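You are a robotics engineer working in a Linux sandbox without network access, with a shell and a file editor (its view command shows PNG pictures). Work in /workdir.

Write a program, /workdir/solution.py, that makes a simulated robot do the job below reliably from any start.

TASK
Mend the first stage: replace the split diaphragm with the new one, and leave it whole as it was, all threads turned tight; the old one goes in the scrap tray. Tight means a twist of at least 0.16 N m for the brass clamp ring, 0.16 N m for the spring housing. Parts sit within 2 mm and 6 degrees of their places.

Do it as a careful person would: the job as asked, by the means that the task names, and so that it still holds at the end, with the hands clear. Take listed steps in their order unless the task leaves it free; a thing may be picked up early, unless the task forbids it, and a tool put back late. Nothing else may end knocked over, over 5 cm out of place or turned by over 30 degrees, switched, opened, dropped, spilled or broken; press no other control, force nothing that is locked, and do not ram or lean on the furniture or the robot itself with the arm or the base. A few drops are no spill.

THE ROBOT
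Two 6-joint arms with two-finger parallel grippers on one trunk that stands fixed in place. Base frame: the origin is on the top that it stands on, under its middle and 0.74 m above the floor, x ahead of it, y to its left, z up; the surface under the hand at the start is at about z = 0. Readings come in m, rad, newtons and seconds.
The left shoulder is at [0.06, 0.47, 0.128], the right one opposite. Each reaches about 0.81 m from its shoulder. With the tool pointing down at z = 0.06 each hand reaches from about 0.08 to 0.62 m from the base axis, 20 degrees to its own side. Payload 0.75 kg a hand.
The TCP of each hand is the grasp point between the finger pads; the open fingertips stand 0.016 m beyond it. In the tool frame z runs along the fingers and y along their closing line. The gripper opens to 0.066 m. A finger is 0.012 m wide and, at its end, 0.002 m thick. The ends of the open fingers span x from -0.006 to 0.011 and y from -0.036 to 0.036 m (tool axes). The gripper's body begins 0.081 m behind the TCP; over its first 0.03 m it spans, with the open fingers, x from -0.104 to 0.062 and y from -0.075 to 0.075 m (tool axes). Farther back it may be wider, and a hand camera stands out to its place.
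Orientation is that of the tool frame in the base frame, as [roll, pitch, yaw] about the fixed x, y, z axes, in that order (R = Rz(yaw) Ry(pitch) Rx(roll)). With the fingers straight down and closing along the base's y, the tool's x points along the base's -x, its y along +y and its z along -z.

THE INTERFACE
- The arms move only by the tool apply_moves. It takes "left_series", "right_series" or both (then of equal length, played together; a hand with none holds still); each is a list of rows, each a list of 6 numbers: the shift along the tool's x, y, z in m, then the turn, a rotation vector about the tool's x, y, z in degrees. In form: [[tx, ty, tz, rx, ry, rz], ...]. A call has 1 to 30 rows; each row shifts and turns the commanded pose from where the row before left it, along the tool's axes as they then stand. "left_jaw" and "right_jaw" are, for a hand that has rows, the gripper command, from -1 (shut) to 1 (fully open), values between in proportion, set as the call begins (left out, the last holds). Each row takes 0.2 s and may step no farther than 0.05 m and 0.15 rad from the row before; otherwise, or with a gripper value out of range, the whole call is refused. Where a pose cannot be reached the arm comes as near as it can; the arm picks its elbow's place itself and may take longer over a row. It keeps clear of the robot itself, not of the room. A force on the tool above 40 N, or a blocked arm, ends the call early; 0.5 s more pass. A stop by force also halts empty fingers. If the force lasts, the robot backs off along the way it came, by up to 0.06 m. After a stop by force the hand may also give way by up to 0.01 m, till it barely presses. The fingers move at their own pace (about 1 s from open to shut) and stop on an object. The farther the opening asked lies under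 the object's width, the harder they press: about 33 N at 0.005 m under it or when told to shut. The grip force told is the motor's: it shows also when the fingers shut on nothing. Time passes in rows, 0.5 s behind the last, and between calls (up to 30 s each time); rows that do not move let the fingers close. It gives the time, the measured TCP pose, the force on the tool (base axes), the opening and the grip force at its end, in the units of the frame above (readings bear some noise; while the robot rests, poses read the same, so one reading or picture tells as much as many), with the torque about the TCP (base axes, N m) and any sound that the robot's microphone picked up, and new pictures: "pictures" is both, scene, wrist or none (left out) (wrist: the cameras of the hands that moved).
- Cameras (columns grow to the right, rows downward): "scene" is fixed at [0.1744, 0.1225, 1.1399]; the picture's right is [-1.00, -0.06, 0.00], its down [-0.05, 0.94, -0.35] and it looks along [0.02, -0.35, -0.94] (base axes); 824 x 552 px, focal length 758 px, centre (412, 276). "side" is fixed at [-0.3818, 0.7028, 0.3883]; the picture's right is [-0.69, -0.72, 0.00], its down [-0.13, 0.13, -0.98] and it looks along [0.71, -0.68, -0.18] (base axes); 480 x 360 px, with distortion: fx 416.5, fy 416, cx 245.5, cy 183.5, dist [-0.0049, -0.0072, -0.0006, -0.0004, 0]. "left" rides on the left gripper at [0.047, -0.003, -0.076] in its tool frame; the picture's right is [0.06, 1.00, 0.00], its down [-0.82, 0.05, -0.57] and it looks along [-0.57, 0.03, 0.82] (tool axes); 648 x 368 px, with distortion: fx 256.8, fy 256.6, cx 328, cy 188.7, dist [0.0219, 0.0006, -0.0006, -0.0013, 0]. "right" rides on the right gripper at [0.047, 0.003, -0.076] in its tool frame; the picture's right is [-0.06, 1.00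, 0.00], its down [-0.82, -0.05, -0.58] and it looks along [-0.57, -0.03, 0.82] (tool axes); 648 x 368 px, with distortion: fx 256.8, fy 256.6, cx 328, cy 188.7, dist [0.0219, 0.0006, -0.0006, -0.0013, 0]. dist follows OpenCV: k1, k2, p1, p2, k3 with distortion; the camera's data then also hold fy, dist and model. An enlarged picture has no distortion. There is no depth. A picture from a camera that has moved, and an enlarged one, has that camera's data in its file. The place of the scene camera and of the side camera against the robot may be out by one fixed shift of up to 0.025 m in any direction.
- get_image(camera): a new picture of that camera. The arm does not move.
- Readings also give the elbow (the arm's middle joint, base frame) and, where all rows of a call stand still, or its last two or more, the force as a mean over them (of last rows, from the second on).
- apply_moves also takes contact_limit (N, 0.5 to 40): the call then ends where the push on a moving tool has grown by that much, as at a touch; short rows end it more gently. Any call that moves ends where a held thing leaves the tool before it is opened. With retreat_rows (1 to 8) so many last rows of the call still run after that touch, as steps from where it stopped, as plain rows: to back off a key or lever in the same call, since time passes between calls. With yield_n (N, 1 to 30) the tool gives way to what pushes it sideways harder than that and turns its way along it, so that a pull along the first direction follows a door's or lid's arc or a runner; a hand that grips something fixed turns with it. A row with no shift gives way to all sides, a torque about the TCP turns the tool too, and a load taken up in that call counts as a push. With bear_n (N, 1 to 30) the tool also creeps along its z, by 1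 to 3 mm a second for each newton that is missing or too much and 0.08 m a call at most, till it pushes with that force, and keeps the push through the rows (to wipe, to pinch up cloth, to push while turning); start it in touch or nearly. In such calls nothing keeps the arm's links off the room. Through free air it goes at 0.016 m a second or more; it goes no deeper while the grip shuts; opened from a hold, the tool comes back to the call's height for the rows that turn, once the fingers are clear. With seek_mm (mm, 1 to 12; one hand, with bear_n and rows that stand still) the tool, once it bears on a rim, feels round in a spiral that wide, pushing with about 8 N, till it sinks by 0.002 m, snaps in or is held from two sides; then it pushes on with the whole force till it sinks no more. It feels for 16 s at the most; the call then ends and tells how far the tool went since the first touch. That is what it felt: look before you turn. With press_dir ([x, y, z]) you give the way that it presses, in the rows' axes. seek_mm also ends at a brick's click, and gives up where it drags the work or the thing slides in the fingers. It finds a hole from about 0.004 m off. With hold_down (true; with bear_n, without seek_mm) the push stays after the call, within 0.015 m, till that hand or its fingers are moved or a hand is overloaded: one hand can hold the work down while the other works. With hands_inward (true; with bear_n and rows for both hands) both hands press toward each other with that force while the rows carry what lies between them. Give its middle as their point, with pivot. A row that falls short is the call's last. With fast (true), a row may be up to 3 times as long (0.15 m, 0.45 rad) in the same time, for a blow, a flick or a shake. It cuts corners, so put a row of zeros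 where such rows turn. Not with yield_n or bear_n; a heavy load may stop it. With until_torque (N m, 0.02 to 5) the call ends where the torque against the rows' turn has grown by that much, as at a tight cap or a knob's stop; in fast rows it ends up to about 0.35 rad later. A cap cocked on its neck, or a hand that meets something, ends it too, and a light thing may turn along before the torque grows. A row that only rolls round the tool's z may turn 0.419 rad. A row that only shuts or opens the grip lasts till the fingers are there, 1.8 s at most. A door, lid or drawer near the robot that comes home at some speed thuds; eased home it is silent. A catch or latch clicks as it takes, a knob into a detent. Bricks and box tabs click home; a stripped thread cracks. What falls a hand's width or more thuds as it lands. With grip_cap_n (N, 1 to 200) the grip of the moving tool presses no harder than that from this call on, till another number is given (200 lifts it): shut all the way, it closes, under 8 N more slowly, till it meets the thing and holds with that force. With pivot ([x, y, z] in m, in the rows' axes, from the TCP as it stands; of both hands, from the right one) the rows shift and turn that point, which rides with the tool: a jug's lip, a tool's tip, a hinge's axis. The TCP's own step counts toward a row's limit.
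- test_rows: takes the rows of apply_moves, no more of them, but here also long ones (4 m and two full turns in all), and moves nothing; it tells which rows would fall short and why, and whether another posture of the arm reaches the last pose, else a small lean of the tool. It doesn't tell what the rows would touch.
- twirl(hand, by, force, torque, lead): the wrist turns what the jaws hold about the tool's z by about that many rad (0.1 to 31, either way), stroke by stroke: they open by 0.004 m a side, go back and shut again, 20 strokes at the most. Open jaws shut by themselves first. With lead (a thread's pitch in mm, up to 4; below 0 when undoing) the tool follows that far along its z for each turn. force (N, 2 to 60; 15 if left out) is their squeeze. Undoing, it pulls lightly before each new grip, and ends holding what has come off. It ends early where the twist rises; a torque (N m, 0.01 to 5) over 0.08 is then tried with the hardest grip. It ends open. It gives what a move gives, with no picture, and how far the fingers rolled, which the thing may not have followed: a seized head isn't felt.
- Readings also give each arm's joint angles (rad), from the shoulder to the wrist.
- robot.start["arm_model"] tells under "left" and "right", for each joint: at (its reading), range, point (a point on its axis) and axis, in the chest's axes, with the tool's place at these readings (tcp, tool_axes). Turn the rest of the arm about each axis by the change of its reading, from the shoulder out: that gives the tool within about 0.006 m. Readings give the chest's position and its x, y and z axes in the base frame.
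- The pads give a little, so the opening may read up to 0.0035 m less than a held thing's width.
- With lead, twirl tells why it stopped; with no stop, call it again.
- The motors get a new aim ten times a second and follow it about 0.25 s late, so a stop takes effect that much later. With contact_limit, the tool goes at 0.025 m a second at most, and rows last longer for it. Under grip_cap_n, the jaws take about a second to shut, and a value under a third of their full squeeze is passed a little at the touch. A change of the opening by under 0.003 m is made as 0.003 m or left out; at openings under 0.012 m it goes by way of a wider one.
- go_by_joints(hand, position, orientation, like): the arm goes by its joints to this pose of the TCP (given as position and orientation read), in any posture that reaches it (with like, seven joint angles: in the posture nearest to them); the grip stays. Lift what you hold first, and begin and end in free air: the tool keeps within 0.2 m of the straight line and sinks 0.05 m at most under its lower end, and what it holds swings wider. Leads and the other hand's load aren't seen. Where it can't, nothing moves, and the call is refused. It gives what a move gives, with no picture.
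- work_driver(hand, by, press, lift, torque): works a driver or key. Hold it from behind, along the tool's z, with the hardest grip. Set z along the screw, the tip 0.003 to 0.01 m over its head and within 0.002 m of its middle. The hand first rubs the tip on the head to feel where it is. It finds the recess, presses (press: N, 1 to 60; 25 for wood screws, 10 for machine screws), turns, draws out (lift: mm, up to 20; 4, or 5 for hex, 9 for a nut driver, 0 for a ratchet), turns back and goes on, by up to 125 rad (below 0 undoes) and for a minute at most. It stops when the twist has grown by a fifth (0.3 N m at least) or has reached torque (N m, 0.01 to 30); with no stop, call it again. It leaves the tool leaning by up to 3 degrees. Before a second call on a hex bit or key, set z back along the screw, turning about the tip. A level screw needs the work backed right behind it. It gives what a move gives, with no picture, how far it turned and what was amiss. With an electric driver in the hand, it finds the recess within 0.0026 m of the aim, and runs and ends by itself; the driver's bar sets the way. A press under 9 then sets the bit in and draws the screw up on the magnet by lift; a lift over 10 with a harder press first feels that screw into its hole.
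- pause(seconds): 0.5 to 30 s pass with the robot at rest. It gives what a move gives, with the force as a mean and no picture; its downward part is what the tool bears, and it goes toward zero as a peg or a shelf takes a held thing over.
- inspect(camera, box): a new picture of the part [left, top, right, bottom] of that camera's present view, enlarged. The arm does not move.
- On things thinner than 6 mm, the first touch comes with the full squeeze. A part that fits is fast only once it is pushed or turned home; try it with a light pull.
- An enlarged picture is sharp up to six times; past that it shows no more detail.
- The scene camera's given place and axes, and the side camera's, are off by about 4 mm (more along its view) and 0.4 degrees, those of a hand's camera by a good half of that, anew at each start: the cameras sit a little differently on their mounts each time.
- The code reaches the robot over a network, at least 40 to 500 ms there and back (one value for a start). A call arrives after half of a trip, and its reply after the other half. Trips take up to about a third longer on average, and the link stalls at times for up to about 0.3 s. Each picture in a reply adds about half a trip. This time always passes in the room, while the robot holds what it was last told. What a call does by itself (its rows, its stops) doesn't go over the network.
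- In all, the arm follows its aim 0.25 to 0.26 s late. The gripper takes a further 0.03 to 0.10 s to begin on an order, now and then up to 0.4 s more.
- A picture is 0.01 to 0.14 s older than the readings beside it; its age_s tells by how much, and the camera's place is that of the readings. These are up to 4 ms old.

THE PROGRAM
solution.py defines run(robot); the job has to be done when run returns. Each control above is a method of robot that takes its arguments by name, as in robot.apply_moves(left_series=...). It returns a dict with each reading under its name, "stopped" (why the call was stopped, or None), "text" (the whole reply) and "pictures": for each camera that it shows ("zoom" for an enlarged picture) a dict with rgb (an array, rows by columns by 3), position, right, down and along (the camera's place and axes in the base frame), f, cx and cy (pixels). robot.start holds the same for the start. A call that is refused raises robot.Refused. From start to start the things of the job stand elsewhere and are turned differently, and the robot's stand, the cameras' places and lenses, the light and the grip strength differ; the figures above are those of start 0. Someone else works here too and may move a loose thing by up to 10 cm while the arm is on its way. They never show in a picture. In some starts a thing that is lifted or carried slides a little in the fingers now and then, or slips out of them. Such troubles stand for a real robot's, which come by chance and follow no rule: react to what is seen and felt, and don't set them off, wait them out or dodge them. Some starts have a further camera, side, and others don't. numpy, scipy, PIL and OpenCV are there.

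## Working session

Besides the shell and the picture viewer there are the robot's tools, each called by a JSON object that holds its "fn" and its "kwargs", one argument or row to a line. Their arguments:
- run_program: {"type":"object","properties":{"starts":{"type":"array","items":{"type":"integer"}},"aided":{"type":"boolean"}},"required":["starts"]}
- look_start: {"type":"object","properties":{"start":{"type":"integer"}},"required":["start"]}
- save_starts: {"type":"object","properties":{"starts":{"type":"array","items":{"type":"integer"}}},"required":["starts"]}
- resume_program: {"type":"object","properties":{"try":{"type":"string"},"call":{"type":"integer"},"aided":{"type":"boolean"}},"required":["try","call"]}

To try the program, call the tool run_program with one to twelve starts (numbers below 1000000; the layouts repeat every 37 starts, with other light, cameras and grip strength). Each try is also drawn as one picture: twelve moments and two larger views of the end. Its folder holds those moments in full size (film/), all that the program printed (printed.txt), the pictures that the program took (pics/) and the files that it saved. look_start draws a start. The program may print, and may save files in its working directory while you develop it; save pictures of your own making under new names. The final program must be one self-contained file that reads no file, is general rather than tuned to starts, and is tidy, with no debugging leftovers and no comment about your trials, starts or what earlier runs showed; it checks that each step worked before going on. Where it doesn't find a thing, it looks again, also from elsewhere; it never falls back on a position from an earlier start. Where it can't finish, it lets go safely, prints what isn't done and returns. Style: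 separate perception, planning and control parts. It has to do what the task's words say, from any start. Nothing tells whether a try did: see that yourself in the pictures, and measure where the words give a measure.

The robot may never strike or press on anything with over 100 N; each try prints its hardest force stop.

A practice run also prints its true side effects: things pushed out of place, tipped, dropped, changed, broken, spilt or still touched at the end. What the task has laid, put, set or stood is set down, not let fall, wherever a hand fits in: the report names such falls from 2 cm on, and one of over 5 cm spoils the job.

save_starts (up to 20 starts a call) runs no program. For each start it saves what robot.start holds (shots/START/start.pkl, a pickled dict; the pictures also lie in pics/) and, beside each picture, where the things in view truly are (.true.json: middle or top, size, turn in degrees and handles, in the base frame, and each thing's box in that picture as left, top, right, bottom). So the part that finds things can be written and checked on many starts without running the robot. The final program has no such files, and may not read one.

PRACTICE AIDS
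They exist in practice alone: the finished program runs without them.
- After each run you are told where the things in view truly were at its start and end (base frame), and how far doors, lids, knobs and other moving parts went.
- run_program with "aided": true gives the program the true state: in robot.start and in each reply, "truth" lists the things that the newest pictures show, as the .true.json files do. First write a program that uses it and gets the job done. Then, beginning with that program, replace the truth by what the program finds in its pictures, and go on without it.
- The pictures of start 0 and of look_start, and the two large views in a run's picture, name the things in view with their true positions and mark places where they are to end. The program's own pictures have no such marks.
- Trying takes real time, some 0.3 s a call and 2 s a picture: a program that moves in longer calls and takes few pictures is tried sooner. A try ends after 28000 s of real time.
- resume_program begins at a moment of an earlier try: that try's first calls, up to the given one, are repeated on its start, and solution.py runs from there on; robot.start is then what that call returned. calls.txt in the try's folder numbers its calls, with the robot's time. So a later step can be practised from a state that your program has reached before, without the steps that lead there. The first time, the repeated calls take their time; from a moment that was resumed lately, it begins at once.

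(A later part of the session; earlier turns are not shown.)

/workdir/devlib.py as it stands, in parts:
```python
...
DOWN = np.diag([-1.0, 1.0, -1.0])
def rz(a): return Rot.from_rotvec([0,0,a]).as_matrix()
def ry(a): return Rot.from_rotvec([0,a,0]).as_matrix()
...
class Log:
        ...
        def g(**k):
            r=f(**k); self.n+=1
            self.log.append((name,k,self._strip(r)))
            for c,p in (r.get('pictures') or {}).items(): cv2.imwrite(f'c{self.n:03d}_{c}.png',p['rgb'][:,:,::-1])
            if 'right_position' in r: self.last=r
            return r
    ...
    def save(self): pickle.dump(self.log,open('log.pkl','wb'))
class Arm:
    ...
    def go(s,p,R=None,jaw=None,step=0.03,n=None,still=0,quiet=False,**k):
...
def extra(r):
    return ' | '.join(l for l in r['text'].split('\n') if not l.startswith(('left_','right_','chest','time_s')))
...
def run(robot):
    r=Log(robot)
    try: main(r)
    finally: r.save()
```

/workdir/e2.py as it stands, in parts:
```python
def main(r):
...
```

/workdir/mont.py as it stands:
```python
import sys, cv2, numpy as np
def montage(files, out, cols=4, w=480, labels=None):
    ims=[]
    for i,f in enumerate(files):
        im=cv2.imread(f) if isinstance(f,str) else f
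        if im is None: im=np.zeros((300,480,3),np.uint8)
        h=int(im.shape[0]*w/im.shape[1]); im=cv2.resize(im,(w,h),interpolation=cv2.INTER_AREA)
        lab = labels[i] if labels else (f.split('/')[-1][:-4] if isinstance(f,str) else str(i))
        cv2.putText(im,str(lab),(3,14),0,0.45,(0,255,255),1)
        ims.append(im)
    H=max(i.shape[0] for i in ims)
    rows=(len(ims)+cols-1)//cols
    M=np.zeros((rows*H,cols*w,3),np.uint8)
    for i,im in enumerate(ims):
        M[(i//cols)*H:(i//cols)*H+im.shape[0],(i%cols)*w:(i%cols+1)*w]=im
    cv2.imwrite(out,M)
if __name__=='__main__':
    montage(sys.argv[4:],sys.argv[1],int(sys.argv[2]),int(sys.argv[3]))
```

```bash
cd /workdir; python3 - <<'EOF'
s=open('devlib.py').read()
s=s.replace("""    try: main(r)
    finally: r.save()""","""    import contextlib, traceback
    with open('out.txt','w') as f, contextlib.redirect_stdout(f):
        try: main(r)
        except Exception: traceback.print_exc(file=f)
        finally: r.save()""")
open('devlib.py','w').write(s)
EOF
cat > vis.py <<'EOF'
import numpy as np, cv2, pickle, json
from scipy.spatial.transform import Rotation as Rot
from scipy.optimize import least_squares
from scipy.ndimage import map_coordinates, gaussian_filter1d
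np.set_printoptions(precision=4, suppress=True, linewidth=170)
class Cam:
    def __init__(s,d,rgb=None):
        s.p=np.array(d['position'],float); R=np.array([d['right'],d['down'],d['along']],float).T
        u,_,v=np.linalg.svd(R); s.R=u@v
        s.f=np.array([d['f'],d.get('fy',d['f'])]); s.c=np.array([d['cx'],d['cy']]); s.dist=d.get('dist'); s.rgb=rgb
    def copy(s):
        import copy; return copy.copy(s)
    def moved(s,x,about=None):
        c=s.copy(); dR=Rot.from_rotvec(x[3:6]).as_matrix(); about=s.p if about is None else about
        c.R=dR@s.R; c.p=about+dR@(s.p-about)+x[:3]; return c
    def proj(s,P):
        q=(np.asarray(P)-s.p)@s.R; x=q[...,0]/q[...,2]; y=q[...,1]/q[...,2]
        if s.dist is not None:
            k1,k2,p1,p2,k3=s.dist; r=x*x+y*y; g=1+r*(k1+r*(k2+r*k3))
            x,y=x*g+2*p1*x*y+p2*(r+2*x*x), y*g+p1*(r+2*y*y)+2*p2*x*y
        return np.stack([x,y],-1)*s.f+s.c-0.5
    def ray(s,uv):
        uv=np.asarray(uv,float); n=(uv+0.5-s.c)/s.f
        if s.dist is not None:
            n=cv2.undistortPoints(n.reshape(-1,1,2),np.eye(3),np.array(s.dist,float)).reshape(n.shape)
        return np.concatenate([n,np.ones(n.shape[:-1]+(1,))],-1)@s.R.T
    def hit(s,uv,z):
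        d=s.ray(uv); return s.p+d*((z-s.p[2])/d[...,2:3])
def load(run):
    return pickle.load(open(f'runs/{run}/log.pkl','rb'))
def cam(run,log,i,name=None):
    P=log[i][2]['pictures']; name=name or list(P)[0]
    return Cam(P[name],cv2.imread(f'runs/{run}/c{i:03d}_{name}.png')[:,:,::-1].astype(np.float32))
def pose(r,h='right'):
    return np.array(r[h+'_position']), Rot.from_euler('xyz',r[h+'_orientation']).as_matrix()
def sample(img,uv):
    return map_coordinates(img,[uv[...,1],uv[...,0]],order=1,mode='nearest')
def rzm(a): return Rot.from_rotvec([0,0,a]).as_matrix()
def circle(c,r,n=60):
    t=np.linspace(0,2*np.pi,n,endpoint=False); return np.array(c)+r*np.c_[np.cos(t),np.sin(t),0*t]
def draw(im,uv,col=(0,255,0),s=1):
    for u in np.asarray(uv).reshape(-1,2):
        if np.all(np.abs(u)<5000): cv2.circle(im,(int((u[0]+.5)*s*16-8),int((u[1]+.5)*s*16-8)),12,col,-1,cv2.LINE_AA,4)
def bgr(c,s=1):
    im=np.clip(c.rgb[:,:,::-1],0,255).astype(np.uint8).copy()
    return cv2.resize(im,None,fx=s,fy=s,interpolation=cv2.INTER_CUBIC) if s!=1 else im
def plate_pts(c,yaw,h,n=30):
    hx,hy=0.072,0.058; t=np.linspace(-0.9,0.9,n); P=[];N=[]
    for nx,ny in((1,0),(-1,0),(0,1),(0,-1)):
        P.append(np.c_[nx*hx+abs(ny)*t*hx, ny*hy+abs(nx)*t*hy, 0*t+h]); N.append(np.tile([nx,ny,0],(n,1)))
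    R=rzm(yaw); return np.vstack(P)@R.T+[c[0],c[1],0], np.vstack(N)@R.T
def fit_plate(C,c,yaw,h,x=np.zeros(6),dbg=None):
    im=C.rgb; S=(im[...,2]-im[...,0])/(im.sum(-1)/3+15)
    Y=im[...,0]-im[...,2]
    P,N=plate_pts(c,yaw,h); x=x.copy()
    for rng in (22,10,5,3):
        K=C.moved(x); PP=P.copy(); out=((K.p-P)*N).sum(1)>0; PP[out,2]=0.0005
        uv=K.proj(PP); T=np.cross(N,[0,0,1]); t=K.proj(PP+1e-4*T)-uv; t/=np.linalg.norm(t,axis=1)[:,None]
        n=np.c_[t[:,1],-t[:,0]]; n*=np.sign(((K.proj(PP+1e-4*N)-uv)*n).sum(1))[:,None]
        s=np.arange(-rng,rng+.01,.25); pts=uv[:,None]+s[None,:,None]*n[:,None]
        pr=sample(Y,pts); g=gaussian_filter1d(pr,3,axis=1,order=1); k=g.argmax(1); i=np.arange(len(k))
        e=uv+s[k][:,None]*n
        ok=(sample(S,e-2.5*n)>0.1)&(sample(S,e+2.5*n)<-0.15)&(e[:,0]>3)&(e[:,1]>4)&(e[:,0]<im.shape[1]-3)&(e[:,1]<im.shape[0]-3)&(k>0)&(k<len(s)-1)
        f=lambda x:np.r_[((C.moved(x).proj(PP[ok])-e[ok])*n[ok]).sum(1), x[:3]/0.05, x[3:]/0.5]
        r=least_squares(f,x,loss='soft_l1',f_scale=0.3,x_scale=[.001]*3+[.01]*3); x=r.x
    if dbg is not None:
        d=bgr(C,2); draw(d,C.moved(x).proj(PP),(0,255,0),2); draw(d,e[ok],(0,0,255),2); dbg.append(d)
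    return x, ok.reshape(4,-1).sum(1), np.sqrt(np.mean(r.fun[:-6]**2))
EOF
cat > a1.py <<'EOF'
from vis import *
import sys
for run in sys.argv[1:]:
    L=load(run); T={t['name']:t for t in L[0][2]['truth']}; b=T['first stage body']; dbg=[]
    x=np.zeros(6)
    for i,(nm,k,r) in enumerate(L):
        if i==0 or 'right' not in r['pictures']: continue
        C=cam(run,L,i); x,n,rms=fit_plate(C,b['centre'],np.radians(b['yaw']),0.015,dbg=dbg)
        p,R=pose(r); dR=Rot.from_rotvec(x[3:]).as_matrix(); tp=C.p+x[:3]+dR@(p-C.p)
        print(i,p,'dTCP',((tp-p)*1e3).round(1),'drot',np.degrees(x[3:]).round(2),n,round(rms,2), np.array(r['right_joint angles'])[[0,1,3,4,5,6]])
    cv2.imwrite('pics/d.png',np.vstack([dbg[0][:400],dbg[2][:400]]))
EOF
python3 a1.py 004_start1 004_start0
```

```text
1 [ 0.2918 -0.3462  0.2677] dTCP [ 4.2 -1.2 -2.1] drot [-5.16 -2.16  6.8 ] [27 23 30  0] 0.15 [ 0.489 -0.298  1.752  0.003  1.705  0.49 ]
2 [ 0.2912 -0.3463  0.2285] dTCP [ 3.3 -4.9 -1.9] drot [-4.5  -2.55  7.51] [27 24 24  0] 0.09 [ 0.489 -0.309  1.892  0.003  1.574  0.49 ]
3 [ 0.2899 -0.347   0.1898] dTCP [ 4.4 -5.9 -1.9] drot [-4.21 -2.29  8.14] [28 24 16  0] 0.11 [ 0.489 -0.309  2.023  0.003  1.436  0.49 ]
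4 [ 0.3153 -0.3488  0.1896] dTCP [ 3.1 -3.8 -1.8] drot [-4.79 -2.21  8.17] [21 18 30  0] 0.14 [ 0.442 -0.239  1.958  0.003  1.428  0.443]
5 [ 0.2908 -0.3477  0.1863] dTCP [ 4.2 -5.6 -2. ] drot [-4.21 -2.3   8.23] [27 24 17  0] 0.08 [ 0.485 -0.304  2.028  0.003  1.428  0.485]
6 [ 0.2614 -0.3465  0.1871] dTCP [ 2.7 -7.1 -1.9] drot [-3.88 -3.18  8.21] [29 30 13 30] 0.17 [ 0.548 -0.393  2.101  0.002  1.438  0.55 ]
7 [ 0.2855 -0.349   0.188 ] dTCP [ 4.5 -5.9 -1.8] drot [-4.23 -2.2   8.17] [29 26 17  0] 0.1 [ 0.49  -0.326  2.042  0.002  1.431  0.492]
8 [ 0.2876 -0.3207  0.1888] dTCP [ 5.  -3.2 -2.5] drot [-4.52 -2.62  8.13] [23 24 14  0] 0.12 [ 0.579 -0.272  1.991  0.002  1.428  0.581]
9 [ 0.2924 -0.3456  0.1868] dTCP [ 3.8 -5.8 -1.8] drot [-4.17 -2.38  8.19] [26 24 17  0] 0.07 [ 0.489 -0.297  2.021  0.002  1.428  0.49 ]
10 [ 0.2933 -0.3754  0.1872] dTCP [ 4.8 -6.9 -2.4] drot [-4.34 -1.64  8.23] [28 24 14  0] 0.11 [ 0.382 -0.34   2.058  0.003  1.429  0.38 ]
11 [ 0.2886 -0.3511  0.1887] dTCP [ 3.8 -5.8 -1.8] drot [-4.36 -2.42  8.15] [28 25 17  0] 0.13 [ 0.478 -0.323  2.037  0.002  1.429  0.476]
12 [ 0.2905 -0.349   0.1742] dTCP [ 4.3 -5.4 -1.9] drot [-4.38 -2.22  8.36] [27 24 15  0] 0.09 [ 0.482 -0.316  2.08   0.002  1.367  0.48 ]
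13 [ 0.2887 -0.3491  0.1868] dTCP [ 4.5 -5.3 -2. ] drot [-4.39 -2.28  8.2 ] [28 25 17  0] 0.08 [ 0.485 -0.316  2.039  0.002  1.426  0.483]
14 [ 0.2889 -0.3488  0.1872] dTCP [ 5.3 -5.6 -1.8] drot [-4.31 -2.34  8.19] [20 30 16 16] 0.08 [ 0.485 -0.316  2.037  0.002  1.426 -0.115]
15 [ 0.2897 -0.3496  0.1882] dTCP [ 3.7 -5.  -1.7] drot [-4.45 -2.38  8.12] [28 24 17  0] 0.1 [ 0.483 -0.316  2.033  0.     1.429  0.482]
16 [ 0.2895 -0.3487  0.1886] dTCP [ 3.2 -4.1 -2.1] drot [-4.52 -2.34  8.16] [26 10 16 10] 0.11 [ 0.483 -0.316  2.03   0.003  1.431  1.079]
17 [ 0.2898 -0.3487  0.1889] dTCP [ 4.3 -5.6 -1.9] drot [-4.28 -2.26  8.15] [27 24 17  0] 0.08 [ 0.485 -0.316  2.03   0.002  1.431  0.49 ]
18 [ 0.2924 -0.3472  0.1879] dTCP [ 2.5 -5.8 -4.5] drot [-4.57 -2.58  8.11] [28 25 17  0] 0.24 [ 0.38  -0.339  2.061  0.141  1.381  0.358]
19 [ 0.2894 -0.3491  0.1897] dTCP [ 3.6 -5.4 -1.8] drot [-4.42 -2.47  8.12] [27 24 17  0] 0.09 [ 0.48  -0.325  2.037  0.007  1.422  0.476]
20 [ 0.2895 -0.3489  0.1901] dTCP [ 5.9 -4.2  0.3] drot [-4.18 -1.86  8.09] [23 24 16  0] 0.09 [ 0.576 -0.269  1.991 -0.119  1.499  0.593]
21 [ 0.2918 -0.3469  0.1878] dTCP [ 4.2 -5.6 -1.7] drot [-4.16 -2.3   8.18] [27 24 17  0] 0.11 [ 0.49  -0.297  2.018 -0.003  1.436  0.492]
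22 [ 0.2885 -0.3485  0.1902] dTCP [ 4.1 -6.1 -2.9] drot [-3.62 -1.92  8.17] [30 26 20 30] 0.09 [ 0.442 -0.236  1.96   0.063  1.546  0.436]
23 [ 0.2922 -0.3479  0.1872] dTCP [ 3.7 -5.3 -2. ] drot [-4.37 -2.39  8.18] [27 24 17  0] 0.08 [ 0.476 -0.298  2.021  0.01   1.433  0.476]
24 [ 0.2922 -0.3472  0.1879] dTCP [ 4.9 -4.7 -0.9] drot [-4.84 -2.56  8.13] [19 17 15  0] 0.07 [ 0.541 -0.386  2.1   -0.075  1.312  0.555]
25 [ 0.2885 -0.3485  0.1899] dTCP [ 4.1 -6.2 -1.8] drot [-4.24 -2.42  8.14] [27 24 17  0] 0.09 [ 0.487 -0.325  2.035  0.002  1.426  0.483]
26 [ 0.2896 -0.3487  0.19  ] dTCP [ 7.9 -4.5 -2.4] drot [-4.23 -1.89  8.3 ] [ 5 26 30 27] 0.41 [ 0.485 -0.321  2.033  0.     1.426 -1.014]
27 [ 0.2899 -0.3483  0.1901] dTCP [ 4.5 -1.5 -2.6] drot [-4.68 -1.73  8.07] [19  0 22 22] 0.37 [ 0.485 -0.321  2.032  0.003  1.426  1.984]
28 [ 0.2902 -0.3488  0.1898] dTCP [ 3.5 -5.1 -1.7] drot [-4.47 -2.54  8.09] [27 24 17  0] 0.08 [ 0.483 -0.319  2.032  0.003  1.426  0.489]
30 [ 0.2903 -0.3487  0.1898] dTCP [ 3.8 -5.6 -1.7] drot [-4.34 -2.45  8.13] [27 24 17  0] 0.07 [ 0.483 -0.319  2.032  0.003  1.426  0.489]
1 [ 0.2734 -0.3192  0.2741] dTCP [-2.2  0.7 -2.4] drot [2.44 1.26 0.84] [23 30 30 16] 0.13 [ 0.618 -0.318  1.747 -0.003  1.705  0.616]
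2 [ 0.2739 -0.3179  0.2311] dTCP [-1.5  1.2 -2.2] drot [2.39 1.46 0.5 ] [23 30 30 16] 0.14 [ 0.62  -0.316  1.89  -0.003  1.573  0.62 ]
3 [ 0.2733 -0.3181  0.1939] dTCP [-1.8  1.6 -2.5] drot [2.23 1.35 0.18] [23 30 18 15] 0.13 [ 0.621 -0.316  2.014 -0.003  1.438  0.62 ]
4 [ 0.2987 -0.3189  0.1888] dTCP [-1.6  1.4 -2.6] drot [2.39 1.19 0.07] [16 30 30  0] 0.1 [ 0.565 -0.234  1.957 -0.003  1.431  0.567]
5 [ 0.2762 -0.3166  0.1881] dTCP [-1.3  1.8 -2.2] drot [2.18 1.54 0.08] [23 30 20 14] 0.27 [ 0.62  -0.293  2.014 -0.003  1.431  0.62 ]
6 [ 0.246  -0.3169  0.1893] dTCP [-3.   3.4 -1.9] drot [1.76 1.5  0.17] [30 30 11 30] 0.12 [ 0.693 -0.377  2.08  -0.003  1.445  0.693]
7 [ 0.2692 -0.3199  0.1892] dTCP [-1.9  1.8 -2.6] drot [2.24 1.46 0.12] [25 30 17 18] 0.2 [ 0.625 -0.318  2.032 -0.003  1.438  0.627]
8 [ 0.2704 -0.2909  0.1891] dTCP [-2.3  1.6 -2.5] drot [2.11 1.55 0.11] [25 30 16 19] 0.11 [ 0.709 -0.255  1.976 -0.003  1.433  0.707]
9 [ 0.275  -0.3162  0.1873] dTCP [-2.   1.1 -2.6] drot [2.35 1.32 0.11] [23 30 16 15] 0.1 [ 0.625 -0.293  2.016 -0.005  1.433  0.627]
10 [ 0.2756 -0.3457  0.1882] dTCP [-1.6  2.4 -2.4] drot [2.15 1.06 0.11] [22 22 23 12] 0.08 [ 0.527 -0.349  2.061 -0.005  1.436  0.527]
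11 [ 0.2711 -0.321   0.189 ] dTCP [-2.1  0.8 -2.6] drot [2.5  1.3  0.17] [24 30 16 17] 0.09 [ 0.62  -0.316  2.03  -0.005  1.436  0.618]
12 [ 0.2747 -0.3178  0.1743] dTCP [-1.6  1.  -2.6] drot [2.37 1.46 0.06] [22 30 14 13] 0.08 [ 0.62  -0.302  2.068 -0.005  1.37   0.62 ]
13 [ 0.2727 -0.3187  0.1853] dTCP [-2.   1.2 -2.3] drot [2.42 1.34 0.1 ] [24 30 17 16] 0.21 [ 0.621 -0.302  2.03  -0.005  1.429  0.621]
14 [ 0.2726 -0.319   0.1863] dTCP [-1.2  2.1 -2.8] drot [2.12 1.27 0.07] [11 24 26 20] 0.1 [ 0.623 -0.302  2.028 -0.005  1.431  0.024]
15 [ 0.2722 -0.3181  0.1867] dTCP [-1.8  1.5 -2.4] drot [2.32 1.42 0.08] [24 30 17 17] 0.21 [ 0.623 -0.304  2.028 -0.002  1.431  0.618]
16 [ 0.2724 -0.3181  0.187 ] dTCP [-2.9  1.6 -2.6] drot [2.51 1.28 0.08] [30 28 17 18] 0.09 [ 0.623 -0.304  2.026 -0.002  1.431  1.213]
17 [ 0.2731 -0.3184  0.1871] dTCP [-1.8  1.6 -2.7] drot [2.22 1.44 0.1 ] [24 30 18 16] 0.19 [ 0.623 -0.304  2.025 -0.005  1.431  0.63 ]
18 [ 0.2741 -0.3168  0.1889] dTCP [-1.1  1.7 -1.7] drot [2.41 0.85 0.06] [23 30 19 15] 0.21 [ 0.525 -0.353  2.07   0.127  1.361  0.503]
19 [ 0.2715 -0.3196  0.1887] dTCP [-2.5  1.7 -2.7] drot [2.24 1.28 0.11] [24 30 16 16] 0.08 [ 0.621 -0.319  2.033 -0.005  1.426  0.62 ]
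20 [ 0.2717 -0.3194  0.1894] dTCP [-3.1  1.1 -3.3] drot [2.2  1.58 0.11] [24 30 16 17] 0.09 [ 0.705 -0.257  1.983 -0.112  1.513  0.716]
21 [ 0.2741 -0.3171  0.1879] dTCP [-1.9  1.6 -2.4] drot [2.28 1.47 0.11] [23 30 17 15] 0.12 [ 0.628 -0.297  2.018 -0.01   1.435  0.627]
22 [ 0.2713 -0.3187  0.189 ] dTCP [-1.8  0.9 -2.1] drot [2.74 1.18 0.04] [30 30 21 30] 0.21 [ 0.565 -0.232  1.962  0.073  1.541  0.562]
23 [ 0.2745 -0.317   0.1877] dTCP [-1.9  1.4 -2.4] drot [2.34 1.33 0.12] [23 30 17 16] 0.11 [ 0.618 -0.295  2.016  0.002  1.435  0.618]
24 [ 0.2744 -0.3175  0.1881] dTCP [-2.4  1.6 -2.9] drot [1.87 1.55 0.13] [16 30 14  0] 0.06 [ 0.691 -0.379  2.093 -0.099  1.323  0.705]
25 [ 0.2706 -0.3187  0.1891] dTCP [-2.5  1.  -2.6] drot [2.42 1.21 0.13] [24 30 17 16] 0.18 [ 0.627 -0.319  2.032 -0.005  1.428  0.628]
26 [ 0.2721 -0.3192  0.189 ] dTCP [-2.9  2.4 -2.4] drot [2.22 0.48 0.04] [ 0 27 21 29] 0.6 [ 0.623 -0.314  2.028 -0.007  1.429 -0.873]
27 [ 0.2723 -0.3189  0.1896] dTCP [-4.1  1.5 -2.5] drot [2.88 1.05 0.14] [25 10 30 23] 0.22 [ 0.623 -0.314  2.026 -0.007  1.431  2.121]
28 [ 0.2724 -0.3182  0.1898] dTCP [-1.9  0.9 -2.4] drot [2.47 1.42 0.14] [24 27 13 16] 0.22 [ 0.621 -0.314  2.026  0.     1.429  0.627]
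30 [ 0.2729 -0.3186  0.19  ] dTCP [-1.8  1.7 -2.5] drot [2.19 1.42 0.11] [23 26 18 15] 0.18 [ 0.621 -0.312  2.025 -0.003  1.431  0.627]
```

View /workdir/pics/d.png

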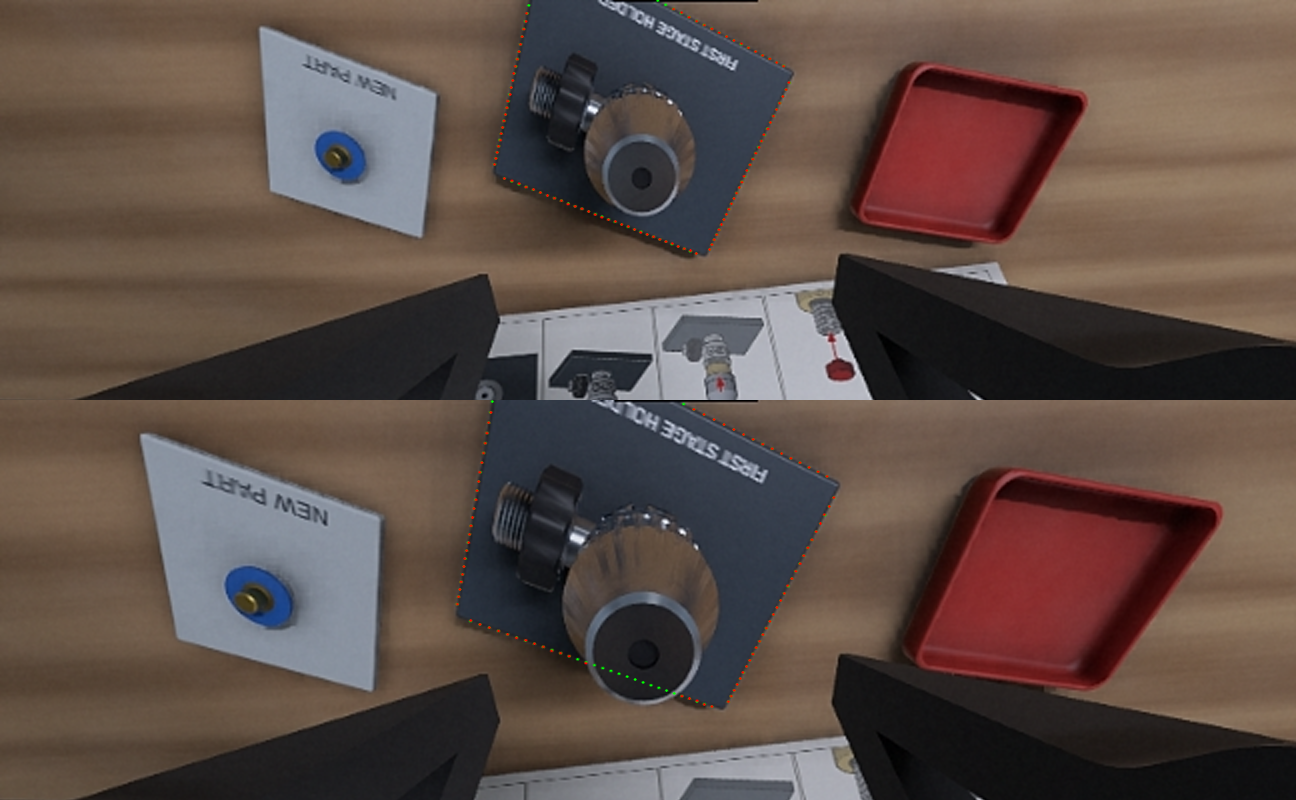

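```bash
cd /workdir; cat >> vis.py <<'EOF'
J=[0,1,3,4,5,6]
class Kin:
    def __init__(s,start,h='right'):
        m=start['arm_model'][h]; s.at=np.array(m['at'])[J]; s.pt=np.array(m['point'])[J]+[0,0,0.128]; s.ax=np.array(m['axis'])[J]; s.ax/=np.linalg.norm(s.ax,axis=1)[:,None]
        s.tcp=np.array(m['tcp'])+[0,0,0.128]; s.R0=np.array(m['tool_axes']).T
    def fk(s,q):
        R=np.eye(3); t=np.zeros(3)
        for i in range(6):
            Ri=Rot.from_rotvec(s.ax[i]*(q[i]-s.at[i])).as_matrix(); t=t+R@(s.pt[i]-Ri@s.pt[i]); R=R@Ri
        return R@s.tcp+t,R@s.R0
def plate_edges(C,c,yaw,h,x):
    im=C.rgb; S=(im[...,2]-im[...,0])/(im.sum(-1)/3+15); Y=im[...,0]-im[...,2]
    P,N=plate_pts(c,yaw,h); K=C.moved(x); PP=P.copy(); out=((K.p-P)*N).sum(1)>0; PP[out,2]=0.0005
    uv=K.proj(PP); T=np.cross(N,[0,0,1]); t=K.proj(PP+1e-4*T)-uv; t/=np.linalg.norm(t,axis=1)[:,None]
    n=np.c_[t[:,1],-t[:,0]]; n*=np.sign(((K.proj(PP+1e-4*N)-uv)*n).sum(1))[:,None]
    s=np.arange(-3,3.01,.1); pr=sample(Y,uv[:,None]+s[None,:,None]*n[:,None]); g=gaussian_filter1d(pr,7,axis=1,order=1); k=g.argmax(1)
    e=uv+s[k][:,None]*n
    ok=(sample(S,e-2.5*n)>0.1)&(sample(S,e+2.5*n)<-0.15)&(e[:,0]>3)&(e[:,1]>4)&(e[:,0]<im.shape[1]-3)&(e[:,1]<im.shape[0]-3)&(k>0)&(k<len(s)-1)&~out
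    return ok,e,n
EOF
cat > a2.py <<'EOF'
from vis import *
import sys
for run in sys.argv[1:]:
    L=load(run); T={t['name']:t for t in L[0][2]['truth']}; b=T['first stage body']; K=Kin(L[0][2]); D=[]; fe=[]
    for i,(nm,k,r) in enumerate(L):
        if i==0 or 'right' not in r['pictures']: continue
        C=cam(run,L,i); x,n,rms=fit_plate(C,b['centre'],np.radians(b['yaw']),0.015)
        q=np.array(r['right_joint angles'])[J]; p,R=pose(r); fe.append((K.fk(q)[0]-p)*1e3)
        D.append((i,C,q,p,R)+plate_edges(C,b['centre'],np.radians(b['yaw']),0.015,x))
    print('fk err',np.std(fe,0),np.mean(fe,0))
    def tc(x,d):
        i,C,q,p,R=d[:5]; p0,R0=K.fk(q); p1,R1=K.fk(q+x[:6]); dR=R1@R0.T
        c=C.copy(); pm=C.p+R@x[6:9]; c.p=p1+dR@(pm-p0); c.R=dR@R@Rot.from_rotvec(x[9:12]).as_matrix()@R.T@C.R; return c
    def res(x,each=False):
        P,N=plate_pts(np.array(b['centre'][:2])+x[12:14],np.radians(b['yaw'])+x[14],0.015+x[15]); o=[]
        for d in D:
            ok,e,n=d[5:]; o.append(((tc(x,d).proj(P[ok])-e[ok])*n[ok]).sum(1))
        if each: return o
        return np.concatenate(o+[x[:6]/0.2,x[6:9]/0.005,x[9:12]/0.01,x[12:14]/0.0005,[x[14]/0.008,x[15]/0.02]])
    r=least_squares(res,np.zeros(16),x_scale=0.01); r=least_squares(res,r.x,x_scale=0.01,loss='soft_l1',f_scale=0.3); x=r.x
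    print(run,'dq',np.degrees(x[:6]).round(2),'cam',(x[6:9]*1e3).round(1),np.degrees(x[9:12]).round(2),'plate',(x[12:14]*1e3).round(1),np.degrees(x[14]).round(2),'h',x[15]+.015)
    print([round(float(np.sqrt(np.mean(o**2))),2) for o in res(x,True)])
EOF
python3 a2.py 004_start0 004_start1 004_start2
```

```text
fk err [0.1934 0.2291 0.23  ] [ 0.0114  0.0403 -0.0619]
004_start0 dq [-1.08  0.09 -0.07  2.46 -0.44 -1.22] cam [-0.5 -1.7  0.6] [-0.03  0.22  0.02] plate [2.  0.8] -0.36 h 0.01677181391194217
[0.12, 0.13, 0.17, 0.18, 0.27, 0.13, 0.24, 0.13, 0.18, 0.18, 0.11, 0.17, 0.25, 0.16, 0.22, 0.28, 0.25, 0.26, 0.23, 0.11, 0.19, 0.22, 0.1, 0.1, 0.2, 0.61, 0.24, 0.28, 0.23]
fk err [0.2257 0.189  0.2444] [ 0.0456 -0.0226 -0.0557]
004_start1 dq [ 2.46  0.11 -0.31 -4.9  -0.07 -5.51] cam [ 0.9 -2.   0.9] [-0.03 -0.   -0.06] plate [-0.1 -0.1] 0.54 h 0.017894055120533343
[0.16, 0.14, 0.22, 0.17, 0.21, 0.16, 0.14, 0.13, 0.1, 0.21, 0.18, 0.17, 0.18, 0.11, 0.19, 0.25, 0.11, 0.24, 0.14, 0.13, 0.2, 0.14, 0.1, 0.15, 0.26, 0.45, 0.5, 0.15, 0.12]
fk err [0.1665 0.1551 0.2848] [ 0.0689  0.0256 -0.0268]
004_start2 dq [ 0.3  -0.1  -0.07  0.06 -1.55 -4.63] cam [-1.1 -0.3 -5. ] [ 0.15 -0.32 -0.03] plate [3.7 0.1] 0.66 h 0.019480520122174175
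[0.29, 0.15, 0.13, 0.27, 0.13, 0.17, 0.28, 0.26, 0.21, 0.16, 0.22, 0.2, 0.16, 0.3, 0.21, 0.09, 0.14, 0.16, 0.14, 0.13, 0.12, 0.16, 0.12, 0.3, 0.11, 0.39, 0.58, 0.19, 0.16]
```

```bash
cd /workdir; cat >> vis.py <<'EOF'
def ik(K,p,R,q):
    def f(q):
        a,b=K.fk(q); return np.r_[a-p,0.2*Rot.from_matrix(b@R.T).as_rotvec()]
    return least_squares(f,q).x
EOF
cat > a3.py <<'EOF'
from vis import *
import sys
for run in sys.argv[1:]:
    L=load(run); K=Kin(L[0][2]); p,R=pose(L[0][2])
    for i,(nm,k,r) in enumerate(L):
        if nm!='apply_moves' or 'right_series' not in k: continue
        for row in k['right_series']:
            p=p+R@np.array(row[:3]); R=R@Rot.from_rotvec(np.radians(row[3:])).as_matrix()
        q=np.array(r['right_joint angles'])[J]; qc=ik(K,p,R,q); qr=ik(K,*pose(r),q)
        if i<37: print(i,'cmd',((qc-np.array([.62,-.31,2.03,0,1.43,.62]))*1e3).round(1),'q',((qr-np.array([.62,-.31,2.03,0,1.43,.62]))*1e3).round(1),'d',((qc-qr)*1e3).round(1))
EOF
python3 a3.py 003_start0; python3 a3.py 004_start1 | cut -d'd' -f3 | tr -d '\n'
```

```text
1 cmd [  -0.     2.3 -379.5    0.5  369.3   -0.7] q [  -8.1   -4.2 -389.8   -2.3  379.6  -13. ] d [  8.1   6.5  10.3   2.8 -10.2  12.3]
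2 cmd [  -0.     2.3 -379.5    0.5  369.3   -0.7] q [  -4.9   -3.1 -387.8   -1.2  378.   -10.5] d [ 4.9  5.4  8.2  1.6 -8.7  9.8]
3 cmd [  -0.     2.3 -379.5    0.5  369.3   -0.7] q [  -4.9   -3.3 -386.5   -1.2  377.   -10.5] d [ 4.9  5.7  7.   1.6 -7.7  9.8]
4 cmd [ -0.5 -10.6 -99.5   0.4 102.3  -1.3] q [  -1.7   -2.3 -113.4   -1.3  115.2   -8.1] d [  1.3  -8.3  13.9   1.7 -12.9   6.8]
5 cmd [ -0.5   3.7  22.1   0.4 -33.7  -1.3] q [ -1.   -1.6   9.2  -2.3 -22.1  -7. ] d [  0.5   5.3  12.9   2.8 -11.5   5.7]
7 cmd [ -2.7   6.4  19.7   0.4 -34.   -3.5] q [ -2.   -0.   13.6  -1.2 -26.4  -8.2] d [-0.7  6.5  6.1  1.6 -7.6  4.6]
8 cmd [ -4.9   9.2  17.2   0.4 -34.3  -5.7] q [ -1.2   5.6  12.3  -2.1 -26.5  -6.2] d [-3.7  3.6  4.9  2.5 -7.8  0.5]
9 cmd [ -7.1  11.9  14.8   0.4 -34.6  -7.9] q [ -4.6   6.7  13.6  -0.9 -27.3  -8.8] d [-2.5  5.2  1.1  1.3 -7.2  0.9]
10 cmd [ -9.2  14.7  12.3   0.4 -34.8 -10.1] q [ -4.6   9.6  13.8  -0.9 -30.4  -8.9] d [-4.6  5.  -1.5  1.3 -4.5 -1.2]
11 cmd [-11.4  17.4   9.9   0.4 -35.1 -12.2] q [ -6.   14.1  12.5  -2.5 -28.8 -10. ] d [-5.4  3.3 -2.6  2.9 -6.3 -2.3]
12 cmd [ -9.2  14.7  12.3   0.4 -34.8 -10.1] q [ -7.2  13.8  12.4  -0.8 -29.6 -11.4] d [-2.1  0.9 -0.1  1.2 -5.3  1.3]
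13 cmd [ -7.1  11.9  14.8   0.4 -34.6  -7.9] q [ -7.4  14.   12.2  -0.8 -29.6 -11.6] d [ 0.3 -2.1  2.6  1.3 -5.   3.7]
14 cmd [ -4.9   9.2  17.2   0.4 -34.3  -5.7] q [ -7.4  14.   12.2  -0.8 -29.6 -11.6] d [ 2.5 -4.9  5.   1.3 -4.7  5.9]
15 cmd [ -2.7   6.4  19.7   0.4 -34.   -3.5] q [ -5.5  14.1  12.5  -0.8 -29.9 -11.7] d [ 2.8 -7.6  7.1  1.3 -4.   8.2]
16 cmd [ -0.5   3.7  22.1   0.4 -33.7  -1.3] q [ -3.9  13.8  12.8  -0.8 -29.9 -10.1] d [  3.4 -10.1   9.3   1.2  -3.8   8.8]
17 cmd [  2.6   5.7  20.4   0.4 -33.9   1.8] q [ -0.9  14.2  13.1  -2.5 -29.5  -6.8] d [ 3.5 -8.5  7.3  2.9 -4.4  8.6]
18 cmd [  5.7   7.6  18.6   0.4 -34.1   4.9] q [  3.3  13.6  13.7  -2.4 -29.4  -2.6] d [ 2.4 -6.   5.   2.9 -4.7  7.5]
19 cmd [  8.8   9.6  16.9   0.4 -34.3   7.9] q [  5.8  14.1  13.9  -2.4 -30.1   1.9] d [ 3.  -4.5  3.   2.8 -4.2  6.1]
20 cmd [ 11.9  11.6  15.1   0.4 -34.5  11. ] q [  6.9  13.9  14.   -2.4 -30.1   2.9] d [ 5.  -2.3  1.1  2.8 -4.4  8.1]
21 cmd [ 14.9  13.5  13.3   0.4 -34.7  14.1] q [ 10.1  13.5  14.4  -2.4 -30.    6.1] d [ 4.8  0.1 -1.1  2.8 -4.7  8. ]
22 cmd [ 11.9  11.6  15.1   0.4 -34.5  11. ] q [ 10.4  13.6  14.   -2.4 -29.7   6.4] d [ 1.5 -2.   1.1  2.8 -4.8  4.6]
23 cmd [  8.8   9.6  16.9   0.4 -34.3   7.9] q [ 10.7  13.8  13.8  -2.4 -29.7   6.7] d [-1.9 -4.2  3.1  2.8 -4.6  1.2]
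24 cmd [  5.7   7.6  18.6   0.4 -34.1   4.9] q [ 10.4  13.7  14.3  -2.4 -30.1   6.4] d [-4.6 -6.   4.4  2.8 -4.  -1.5]
25 cmd [  2.6   5.7  20.4   0.4 -33.9   1.8] q [  8.2  13.5  14.7  -2.4 -30.4   4.2] d [-5.5 -7.9  5.7  2.8 -3.5 -2.4]
26 cmd [ -0.5   3.7  22.1   0.4 -33.7  -1.3] q [  5.7  13.3  15.6  -2.4 -31.1   1.7] d [-6.1 -9.6  6.5  2.8 -2.6 -3. ]
27 cmd [ -0.5   3.1  19.2   0.4 -30.2  -1.3] q [  5.6  12.9  16.3  -2.4 -31.4   1.6] d [-6.1 -9.8  2.9  2.8  1.1 -3. ]
28 cmd [ -0.5   2.5  16.4   0.4 -26.8  -1.3] q [  3.8  13.5  16.1  -0.9 -27.9  -0.4] d [ -4.3 -10.9   0.2   1.3   1.2  -0.9]
29 cmd [ -0.5   2.   13.5   0.4 -23.3  -1.3] q [  1.6  13.1  15.5  -1.4 -24.1  -2.6] d [ -2.1 -11.1  -2.    1.8   0.8   1.2]
30 cmd [ -0.5   1.4  10.6   0.4 -19.9  -1.3] q [  1.3  12.9  15.3  -1.4 -23.8  -2.9] d [ -1.8 -11.4  -4.8   1.8   3.9   1.6]
31 cmd [ -0.5   0.9   7.7   0.4 -16.4  -1.3] q [  1.1  13.   14.6  -1.3 -19.5  -3.1] d [ -1.6 -12.1  -6.9   1.7   3.1   1.8]
32 cmd [ -0.5   1.4  10.6   0.4 -19.9  -1.3] q [  2.   12.2  14.3  -2.4 -20.   -2. ] d [ -2.5 -10.8  -3.7   2.9   0.2   0.6]
33 cmd [ -0.5   2.   13.5   0.4 -23.3  -1.3] q [  0.1  11.7  14.3  -0.8 -20.8  -4.2] d [-0.5 -9.7 -0.9  1.2 -2.5  2.9]
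34 cmd [ -0.5   2.5  16.4   0.4 -26.8  -1.3] q [  0.1  11.7  14.   -0.8 -20.5  -4.2] d [-0.5 -9.1  2.3  1.2 -6.3  2.9]
35 cmd [ -0.5   3.1  19.2   0.4 -30.2  -1.3] q [ -0.1  12.6  14.2   0.2 -23.5  -4.5] d [-0.4 -9.5  5.   0.2 -6.7  3.2]
36 cmd [ -0.5   3.7  22.1   0.4 -33.7  -1.3] q [  0.9  12.   15.   -1.3 -27.6  -3.3] d [-1.4 -8.3  7.   1.7 -6.   2. ]
 [ -2.7 -15.    5.4  -2.6  -7.2  -4.5] [ -4.1 -13.1   6.4  -1.7  -8.3  -7.6] [-3.9 -3.   2.  -1.9 -5.9 -7.2] [ -4.1  15.1 -15.9  -2.7  -3.5  -7.3] [ 0.1 -9.3 -4.3 -2.   2.2 -1.1] [-3.5 -8.7 -2.9 -1.3  6.5 -4.9] [ -4.4  14.1 -19.   -2.8   0.7  -7.6] [  2.5  10.4 -13.7  -1.4  -1.8   1.1] [ -4.  -17.1   4.3  -2.1   1.4  -7.3] [ -3.6 -14.6   2.9  -3.4   7.7  -2.5] [  8.1  10.6 -13.7  -2.4   2.    9. ] [ 4.1 14.3  1.6 -2.1 -3.5  4. ] [  1.    2.3 -12.8  -1.9   3.6   0.9] [  1.3   2.5 -11.6  -3.    3.8   0.3] [ 3.5  2.6 -8.4 -0.4  1.5  3.9] [ 3.2  2.  -6.5 -4.6  0.2  7.2] [ 1.6  2.5 -5.9 -1.8  1.  -4.7] [ -0.8 -16.3   7.1   0.1  -5.5  -3.2] [  5.7  10.8 -10.4  -6.3   6.3   8.2] [ 3.8  7.9 -6.4 -5.3  2.1  0.8] [ -5.1 -15.6   6.3   3.7  -6.3  -7.1] [ -4.6  12.3 -10.5   2.9   4.6  -4.2] [  8.5 -14.1   3.   -8.9  -2.4   8.2] [  4.1 -13.9   5.3  -6.   -3.    4.4] [ -0.1  11.7 -10.5  -3.6   4.1   2.1] [ 0.4  8.3 -7.3 -0.6  3.6 -2. ] [ 0.   6.8 -5.6 -1.3  3.3 -0.4] [ 4.   7.1 -6.9 -3.6  5.1 -3.1] [ 3.8  6.6 -6.5 -3.6  5.1 -3.2]
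```

```bash
cd /workdir; cat > dev2.py <<'EOF'
from scipy.optimize import least_squares
J=[0,1,3,4,5,6]
class Kin:
    def __init__(s,start,h='right'):
        m=start['arm_model'][h]; s.at=np.array(m['at'])[J]; s.pt=np.array(m['point'])[J]+[0,0,0.128]; s.ax=np.array(m['axis'])[J]; s.ax/=np.linalg.norm(s.ax,axis=1)[:,None]
        s.tcp=np.array(m['tcp'])+[0,0,0.128]; s.R0=np.array(m['tool_axes']).T
    def fk(s,q):
        R=np.eye(3); t=np.zeros(3)
        for i in range(6):
            Ri=Rot.from_rotvec(s.ax[i]*(q[i]-s.at[i])).as_matrix(); t=t+R@(s.pt[i]-Ri@s.pt[i]); R=R@Ri
        return R@s.tcp+t,R@s.R0
    def ik(s,p,R,q):
        def f(q):
            a,b=s.fk(q); return np.r_[a-p,0.2*Rot.from_matrix(b@R.T).as_rotvec()]
        return least_squares(f,q).x
class TArm(Arm):
    def __init__(s,r,dq,h='right'):
        Arm.__init__(s,r,h); s.K=Kin(r._r.start if not hasattr(r,'model') else r.model,h); s.dq=np.radians(dq)
    def q(s): return s.K.ik(*s.pose(),np.array(s.r.last[s.h+'_joint angles'])[J])
    def true(s): return s.K.fk(s.q()+s.dq)
    def sync(s): s.p,s.R=s.pose()
    def tgo(s,p,R,n_it=0,**k):
        qd=s.K.ik(np.array(p,float),R,s.q()+s.dq)-s.dq; qc=qd.copy()
        r=s.go(*s.K.fk(qc),quiet=True,**k)
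        for i in range(n_it):
            e=qd-s.q()
            if np.linalg.norm(s.true()[0]-p)<0.0004: break
            qc=qc+e; r=s.go(*s.K.fk(qc),quiet=True)
        s.tell('tgo',r); return r
    def tell(s,tag,r):
        p,R=s.true(); h=s.h
        print(f"#{s.r.n} {tag} t={r['time_s']} p={(p*1e3).round(1)} rot={np.degrees(Rot.from_matrix(R@DOWN.T).as_rotvec()).round(1)} F={r[h+'_contact_force']} T={r[h+'_torque']} w={r[h+'_gripper_width']} g={r[h+'_grasp_force']} stop={r['stopped']} {extra(r)}")
def tt(r):
    for t in r.get('truth',[]):
        if not any(w in t['name'] for w in('towel','leaflet','scrap','board')): print('    ',t['name'],t.get('centre'),t.get('size'),t.get('yaw'),t.get('tilt'),t.get('foot_top_z'))
def zoom_at(r,cam,P,half=54):
    l=r.last; p=np.array(l[cam+'_position']); R=Rot.from_euler('xyz',l[cam+'_orientation']).as_matrix()
    sg=1 if cam=='left' else -1
    c=p+R@[0.047,-0.003*sg,-0.076]; d=R.T@(np.array(P)-c)
    x=d@[0.06*sg,1,0]; y=d@[-0.82,0.05*sg,-0.57]; z=d@[-0.57,0.03*sg,0.82]
    u=float(np.clip(328+257*x/z,half,648-half)); hh=half*0.57; v=float(np.clip(188+257*y/z,hh,368-hh))
    return r.inspect(camera=cam,box=[u-half,v-hh,u+half,v+hh])
EOF
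cat > e3.py <<'EOF'
def main(r):
    a=TArm(r,[-1.08,0.09,-0.07,2.46,-0.44,-1.22]); C=np.array([0.275,-0.3172,0])
    b=Arm(r,'left'); R=rz(-1.30)@ry(-1.05)@DOWN
    b.go([0.25,0.1,0.25],R); b.go([0.23,-0.12,0.14],R)
    a.tgo(C+[0,0,0.2],DOWN,3)
    tt(zoom_at(r,'left',C+[0,0,0.09],110))
    a.tgo(C+[0,0,0.10],DOWN,4,pictures='wrist')
    x=r.apply_moves(right_series=[[0]*6]*3,right_jaw=-1,pictures='wrist'); a.tell('shut',x)
    tt(zoom_at(r,'left',C+[0,0,0.11],110))
    for i in range(3):
        x=r.twirl(hand='right',by=-6.28,force=25,lead=-1.5); a.tell('twirl',x)
        tt(zoom_at(r,'left',C+[0,0,0.11],110))
        if x['right_grasp_force']>3: break
EOF
cat devlib.py dev2.py e3.py > solution.py
```

```text
(no output)
```

{"fn": "run_program", "kwargs": {
  "starts": [0],
  "aided": true
}}

```text
start 0: the program ran to its end; ended at 0 s after 0 calls; force stops 0; side effects: none; picture: runs/005_start0/film.png
truly, at the start (base frame, m): first stage body middle [0.273, -0.318, 0.045], turned -115.0 degrees; new diaphragm middle [0.281, -0.492, 0.023], turned -112.0 degrees; spring housing middle [0.273, -0.318, 0.108], turned -115.0 degrees; reducer scrap top [0.303, -0.118, 0.004], turned -102.0 degrees; orange towel middle [0.248, 0.31, 0.019], its own corners [[0.218, 0.262, 0.003], [0.162, 0.346, 0.003], [0.197, 0.359, 0.04], [0.371, 0.225, 0.003]], 36% lying open; first stage leaflet middle [0.485, -0.27, 0.133], turned -87.0 degrees; new part board middle [0.278, -0.49, 0.009], turned -112.0 degrees
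truly, at the end (base frame, m): first stage body middle [0.273, -0.318, 0.045], turned -115.0 degrees; new diaphragm middle [0.281, -0.492, 0.023], turned -112.0 degrees; spring housing middle [0.273, -0.318, 0.108], turned -115.0 degrees; reducer scrap top [0.303, -0.118, 0.004], turned -102.0 degrees; orange towel middle [0.248, 0.31, 0.019], its own corners [[0.218, 0.262, 0.003], [0.162, 0.346, 0.003], [0.197, 0.359, 0.04], [0.371, 0.225, 0.003]], 36% lying open; first stage leaflet middle [0.485, -0.27, 0.133], turned -87.0 degrees; new part board middle [0.278, -0.49, 0.009], turned -112.0 degrees
```

```bash
cd /workdir; d=$(ls -td runs/*/ | head -1); echo $d; cat $d/out.txt; python3 mont.py pics/m.png 3 640 $d/c*.png
```

```text
runs/005_start0/
Traceback (most recent call last):
  File "solution.py", line 58, in run
    try: main(r)
         ~~~~^^^
  File "solution.py", line 104, in main
    a=TArm(r,[-1.08,0.09,-0.07,2.46,-0.44,-1.22]); C=np.array([0.275,-0.3172,0])
  File "solution.py", line 78, in __init__
    Arm.__init__(s,r,h); s.K=Kin(r._r.start if not hasattr(r,'model') else r.model,h); s.dq=np.radians(dq)
                             ~~~^^^^^^^^^^^^^^^^^^^^^^^^^^^^^^^^^^^^^^^^^^^^^^^^^^^^^
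  File "solution.py", line 65, in __init__
    m=start['arm_model'][h]; s.at=np.array(m['at'])[J]; s.pt=np.array(m['point'])[J]+[0,0,0.128]; s.ax=np.array(m['axis'])[J]; s.ax/=np.linalg.norm(s.ax,axis=1)[:,None]
      ~~~~~^^^^^^^^^^^^^
TypeError: 'function' object is not subscriptable[ WARN:0@0.007] global loadsave.cpp:275 findDecoder imread_('runs/005_start0//c*.png'): can't open/read file: check file path/integrity
```

View /workdir/pics/m.png

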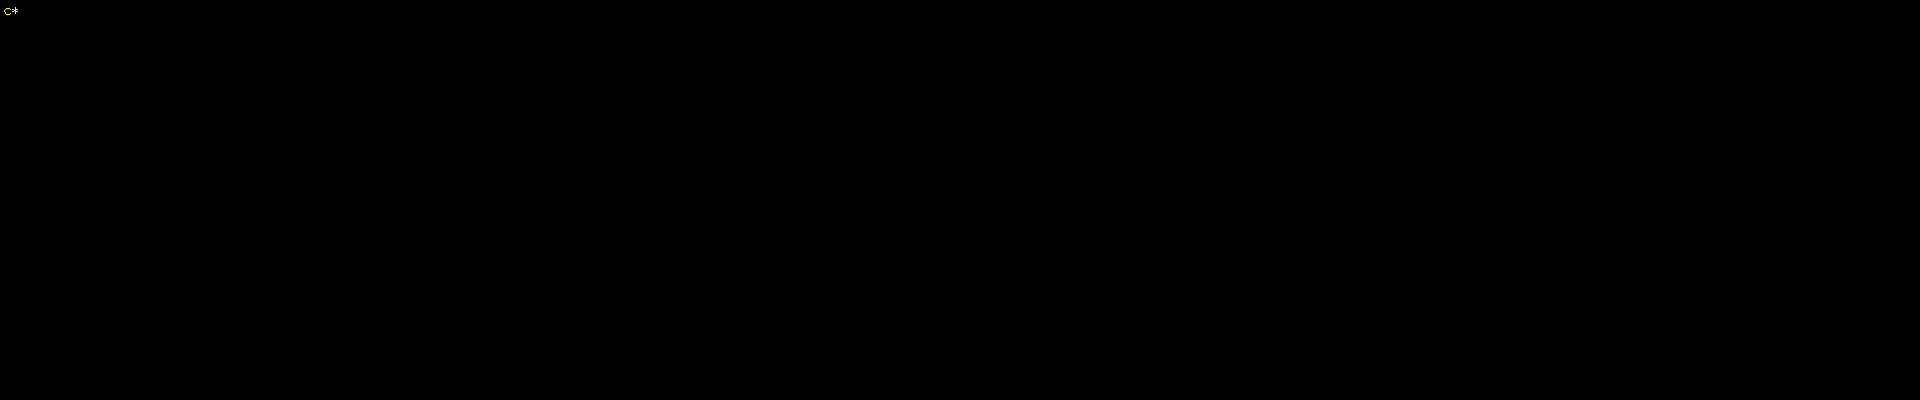

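```bash
cd /workdir; sed -i "s/Kin(r._r.start if not hasattr(r,'model') else r.model,h)/Kin(r.start,h)/" dev2.py; cat devlib.py dev2.py e3.py > solution.py
cat > last.sh <<'EOF'
#!/bin/bash
d=$(ls -td runs/*/ | head -1); echo $d; cut -c1-${W:-420} $d/out.txt; python3 mont.py pics/m.png ${1:-3} ${2:-520} $d/c[0-9]*.png
EOF
chmod +x last.sh
```

```text
(no output)
```

{"fn": "run_program", "kwargs": {
  "starts": [0],
  "aided": true
}}

```text
start 0: the program ran to its end; ended at 162 s after 20 calls; force stops 0; side effects: none; picture: runs/006_start0/film.png
truly, at the start (base frame, m): first stage body middle [0.273, -0.318, 0.045], turned -115.0 degrees; new diaphragm middle [0.281, -0.492, 0.023], turned -112.0 degrees; spring housing middle [0.273, -0.318, 0.108], turned -115.0 degrees; reducer scrap top [0.303, -0.118, 0.004], turned -102.0 degrees; orange towel middle [0.248, 0.31, 0.019], its own corners [[0.218, 0.262, 0.003], [0.162, 0.346, 0.003], [0.197, 0.359, 0.04], [0.371, 0.225, 0.003]], 36% lying open; first stage leaflet middle [0.485, -0.27, 0.133], turned -87.0 degrees; new part board middle [0.278, -0.49, 0.009], turned -112.0 degrees
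truly, at the end (base frame, m): first stage body middle [0.273, -0.318, 0.045], turned -115.0 degrees; new diaphragm middle [0.281, -0.492, 0.023], turned -112.0 degrees; spring housing middle [0.273, -0.318, 0.112], turned -115.0 degrees; reducer scrap top [0.303, -0.118, 0.004], turned -102.0 degrees; scrap tray middle [0.303, -0.118, 0.011], turned -102.0 degrees; new part board middle [0.278, -0.49, 0.009], turned -112.0 degrees; first stage leaflet middle [0.485, -0.27, 0.133], turned -87.0 degrees; orange towel middle [0.248, 0.31, 0.019], its own corners [[0.218, 0.262, 0.003], [0.162, 0.346, 0.003], [0.197, 0.359, 0.04], [0.371, 0.225, 0.003]], 36% lying open
```

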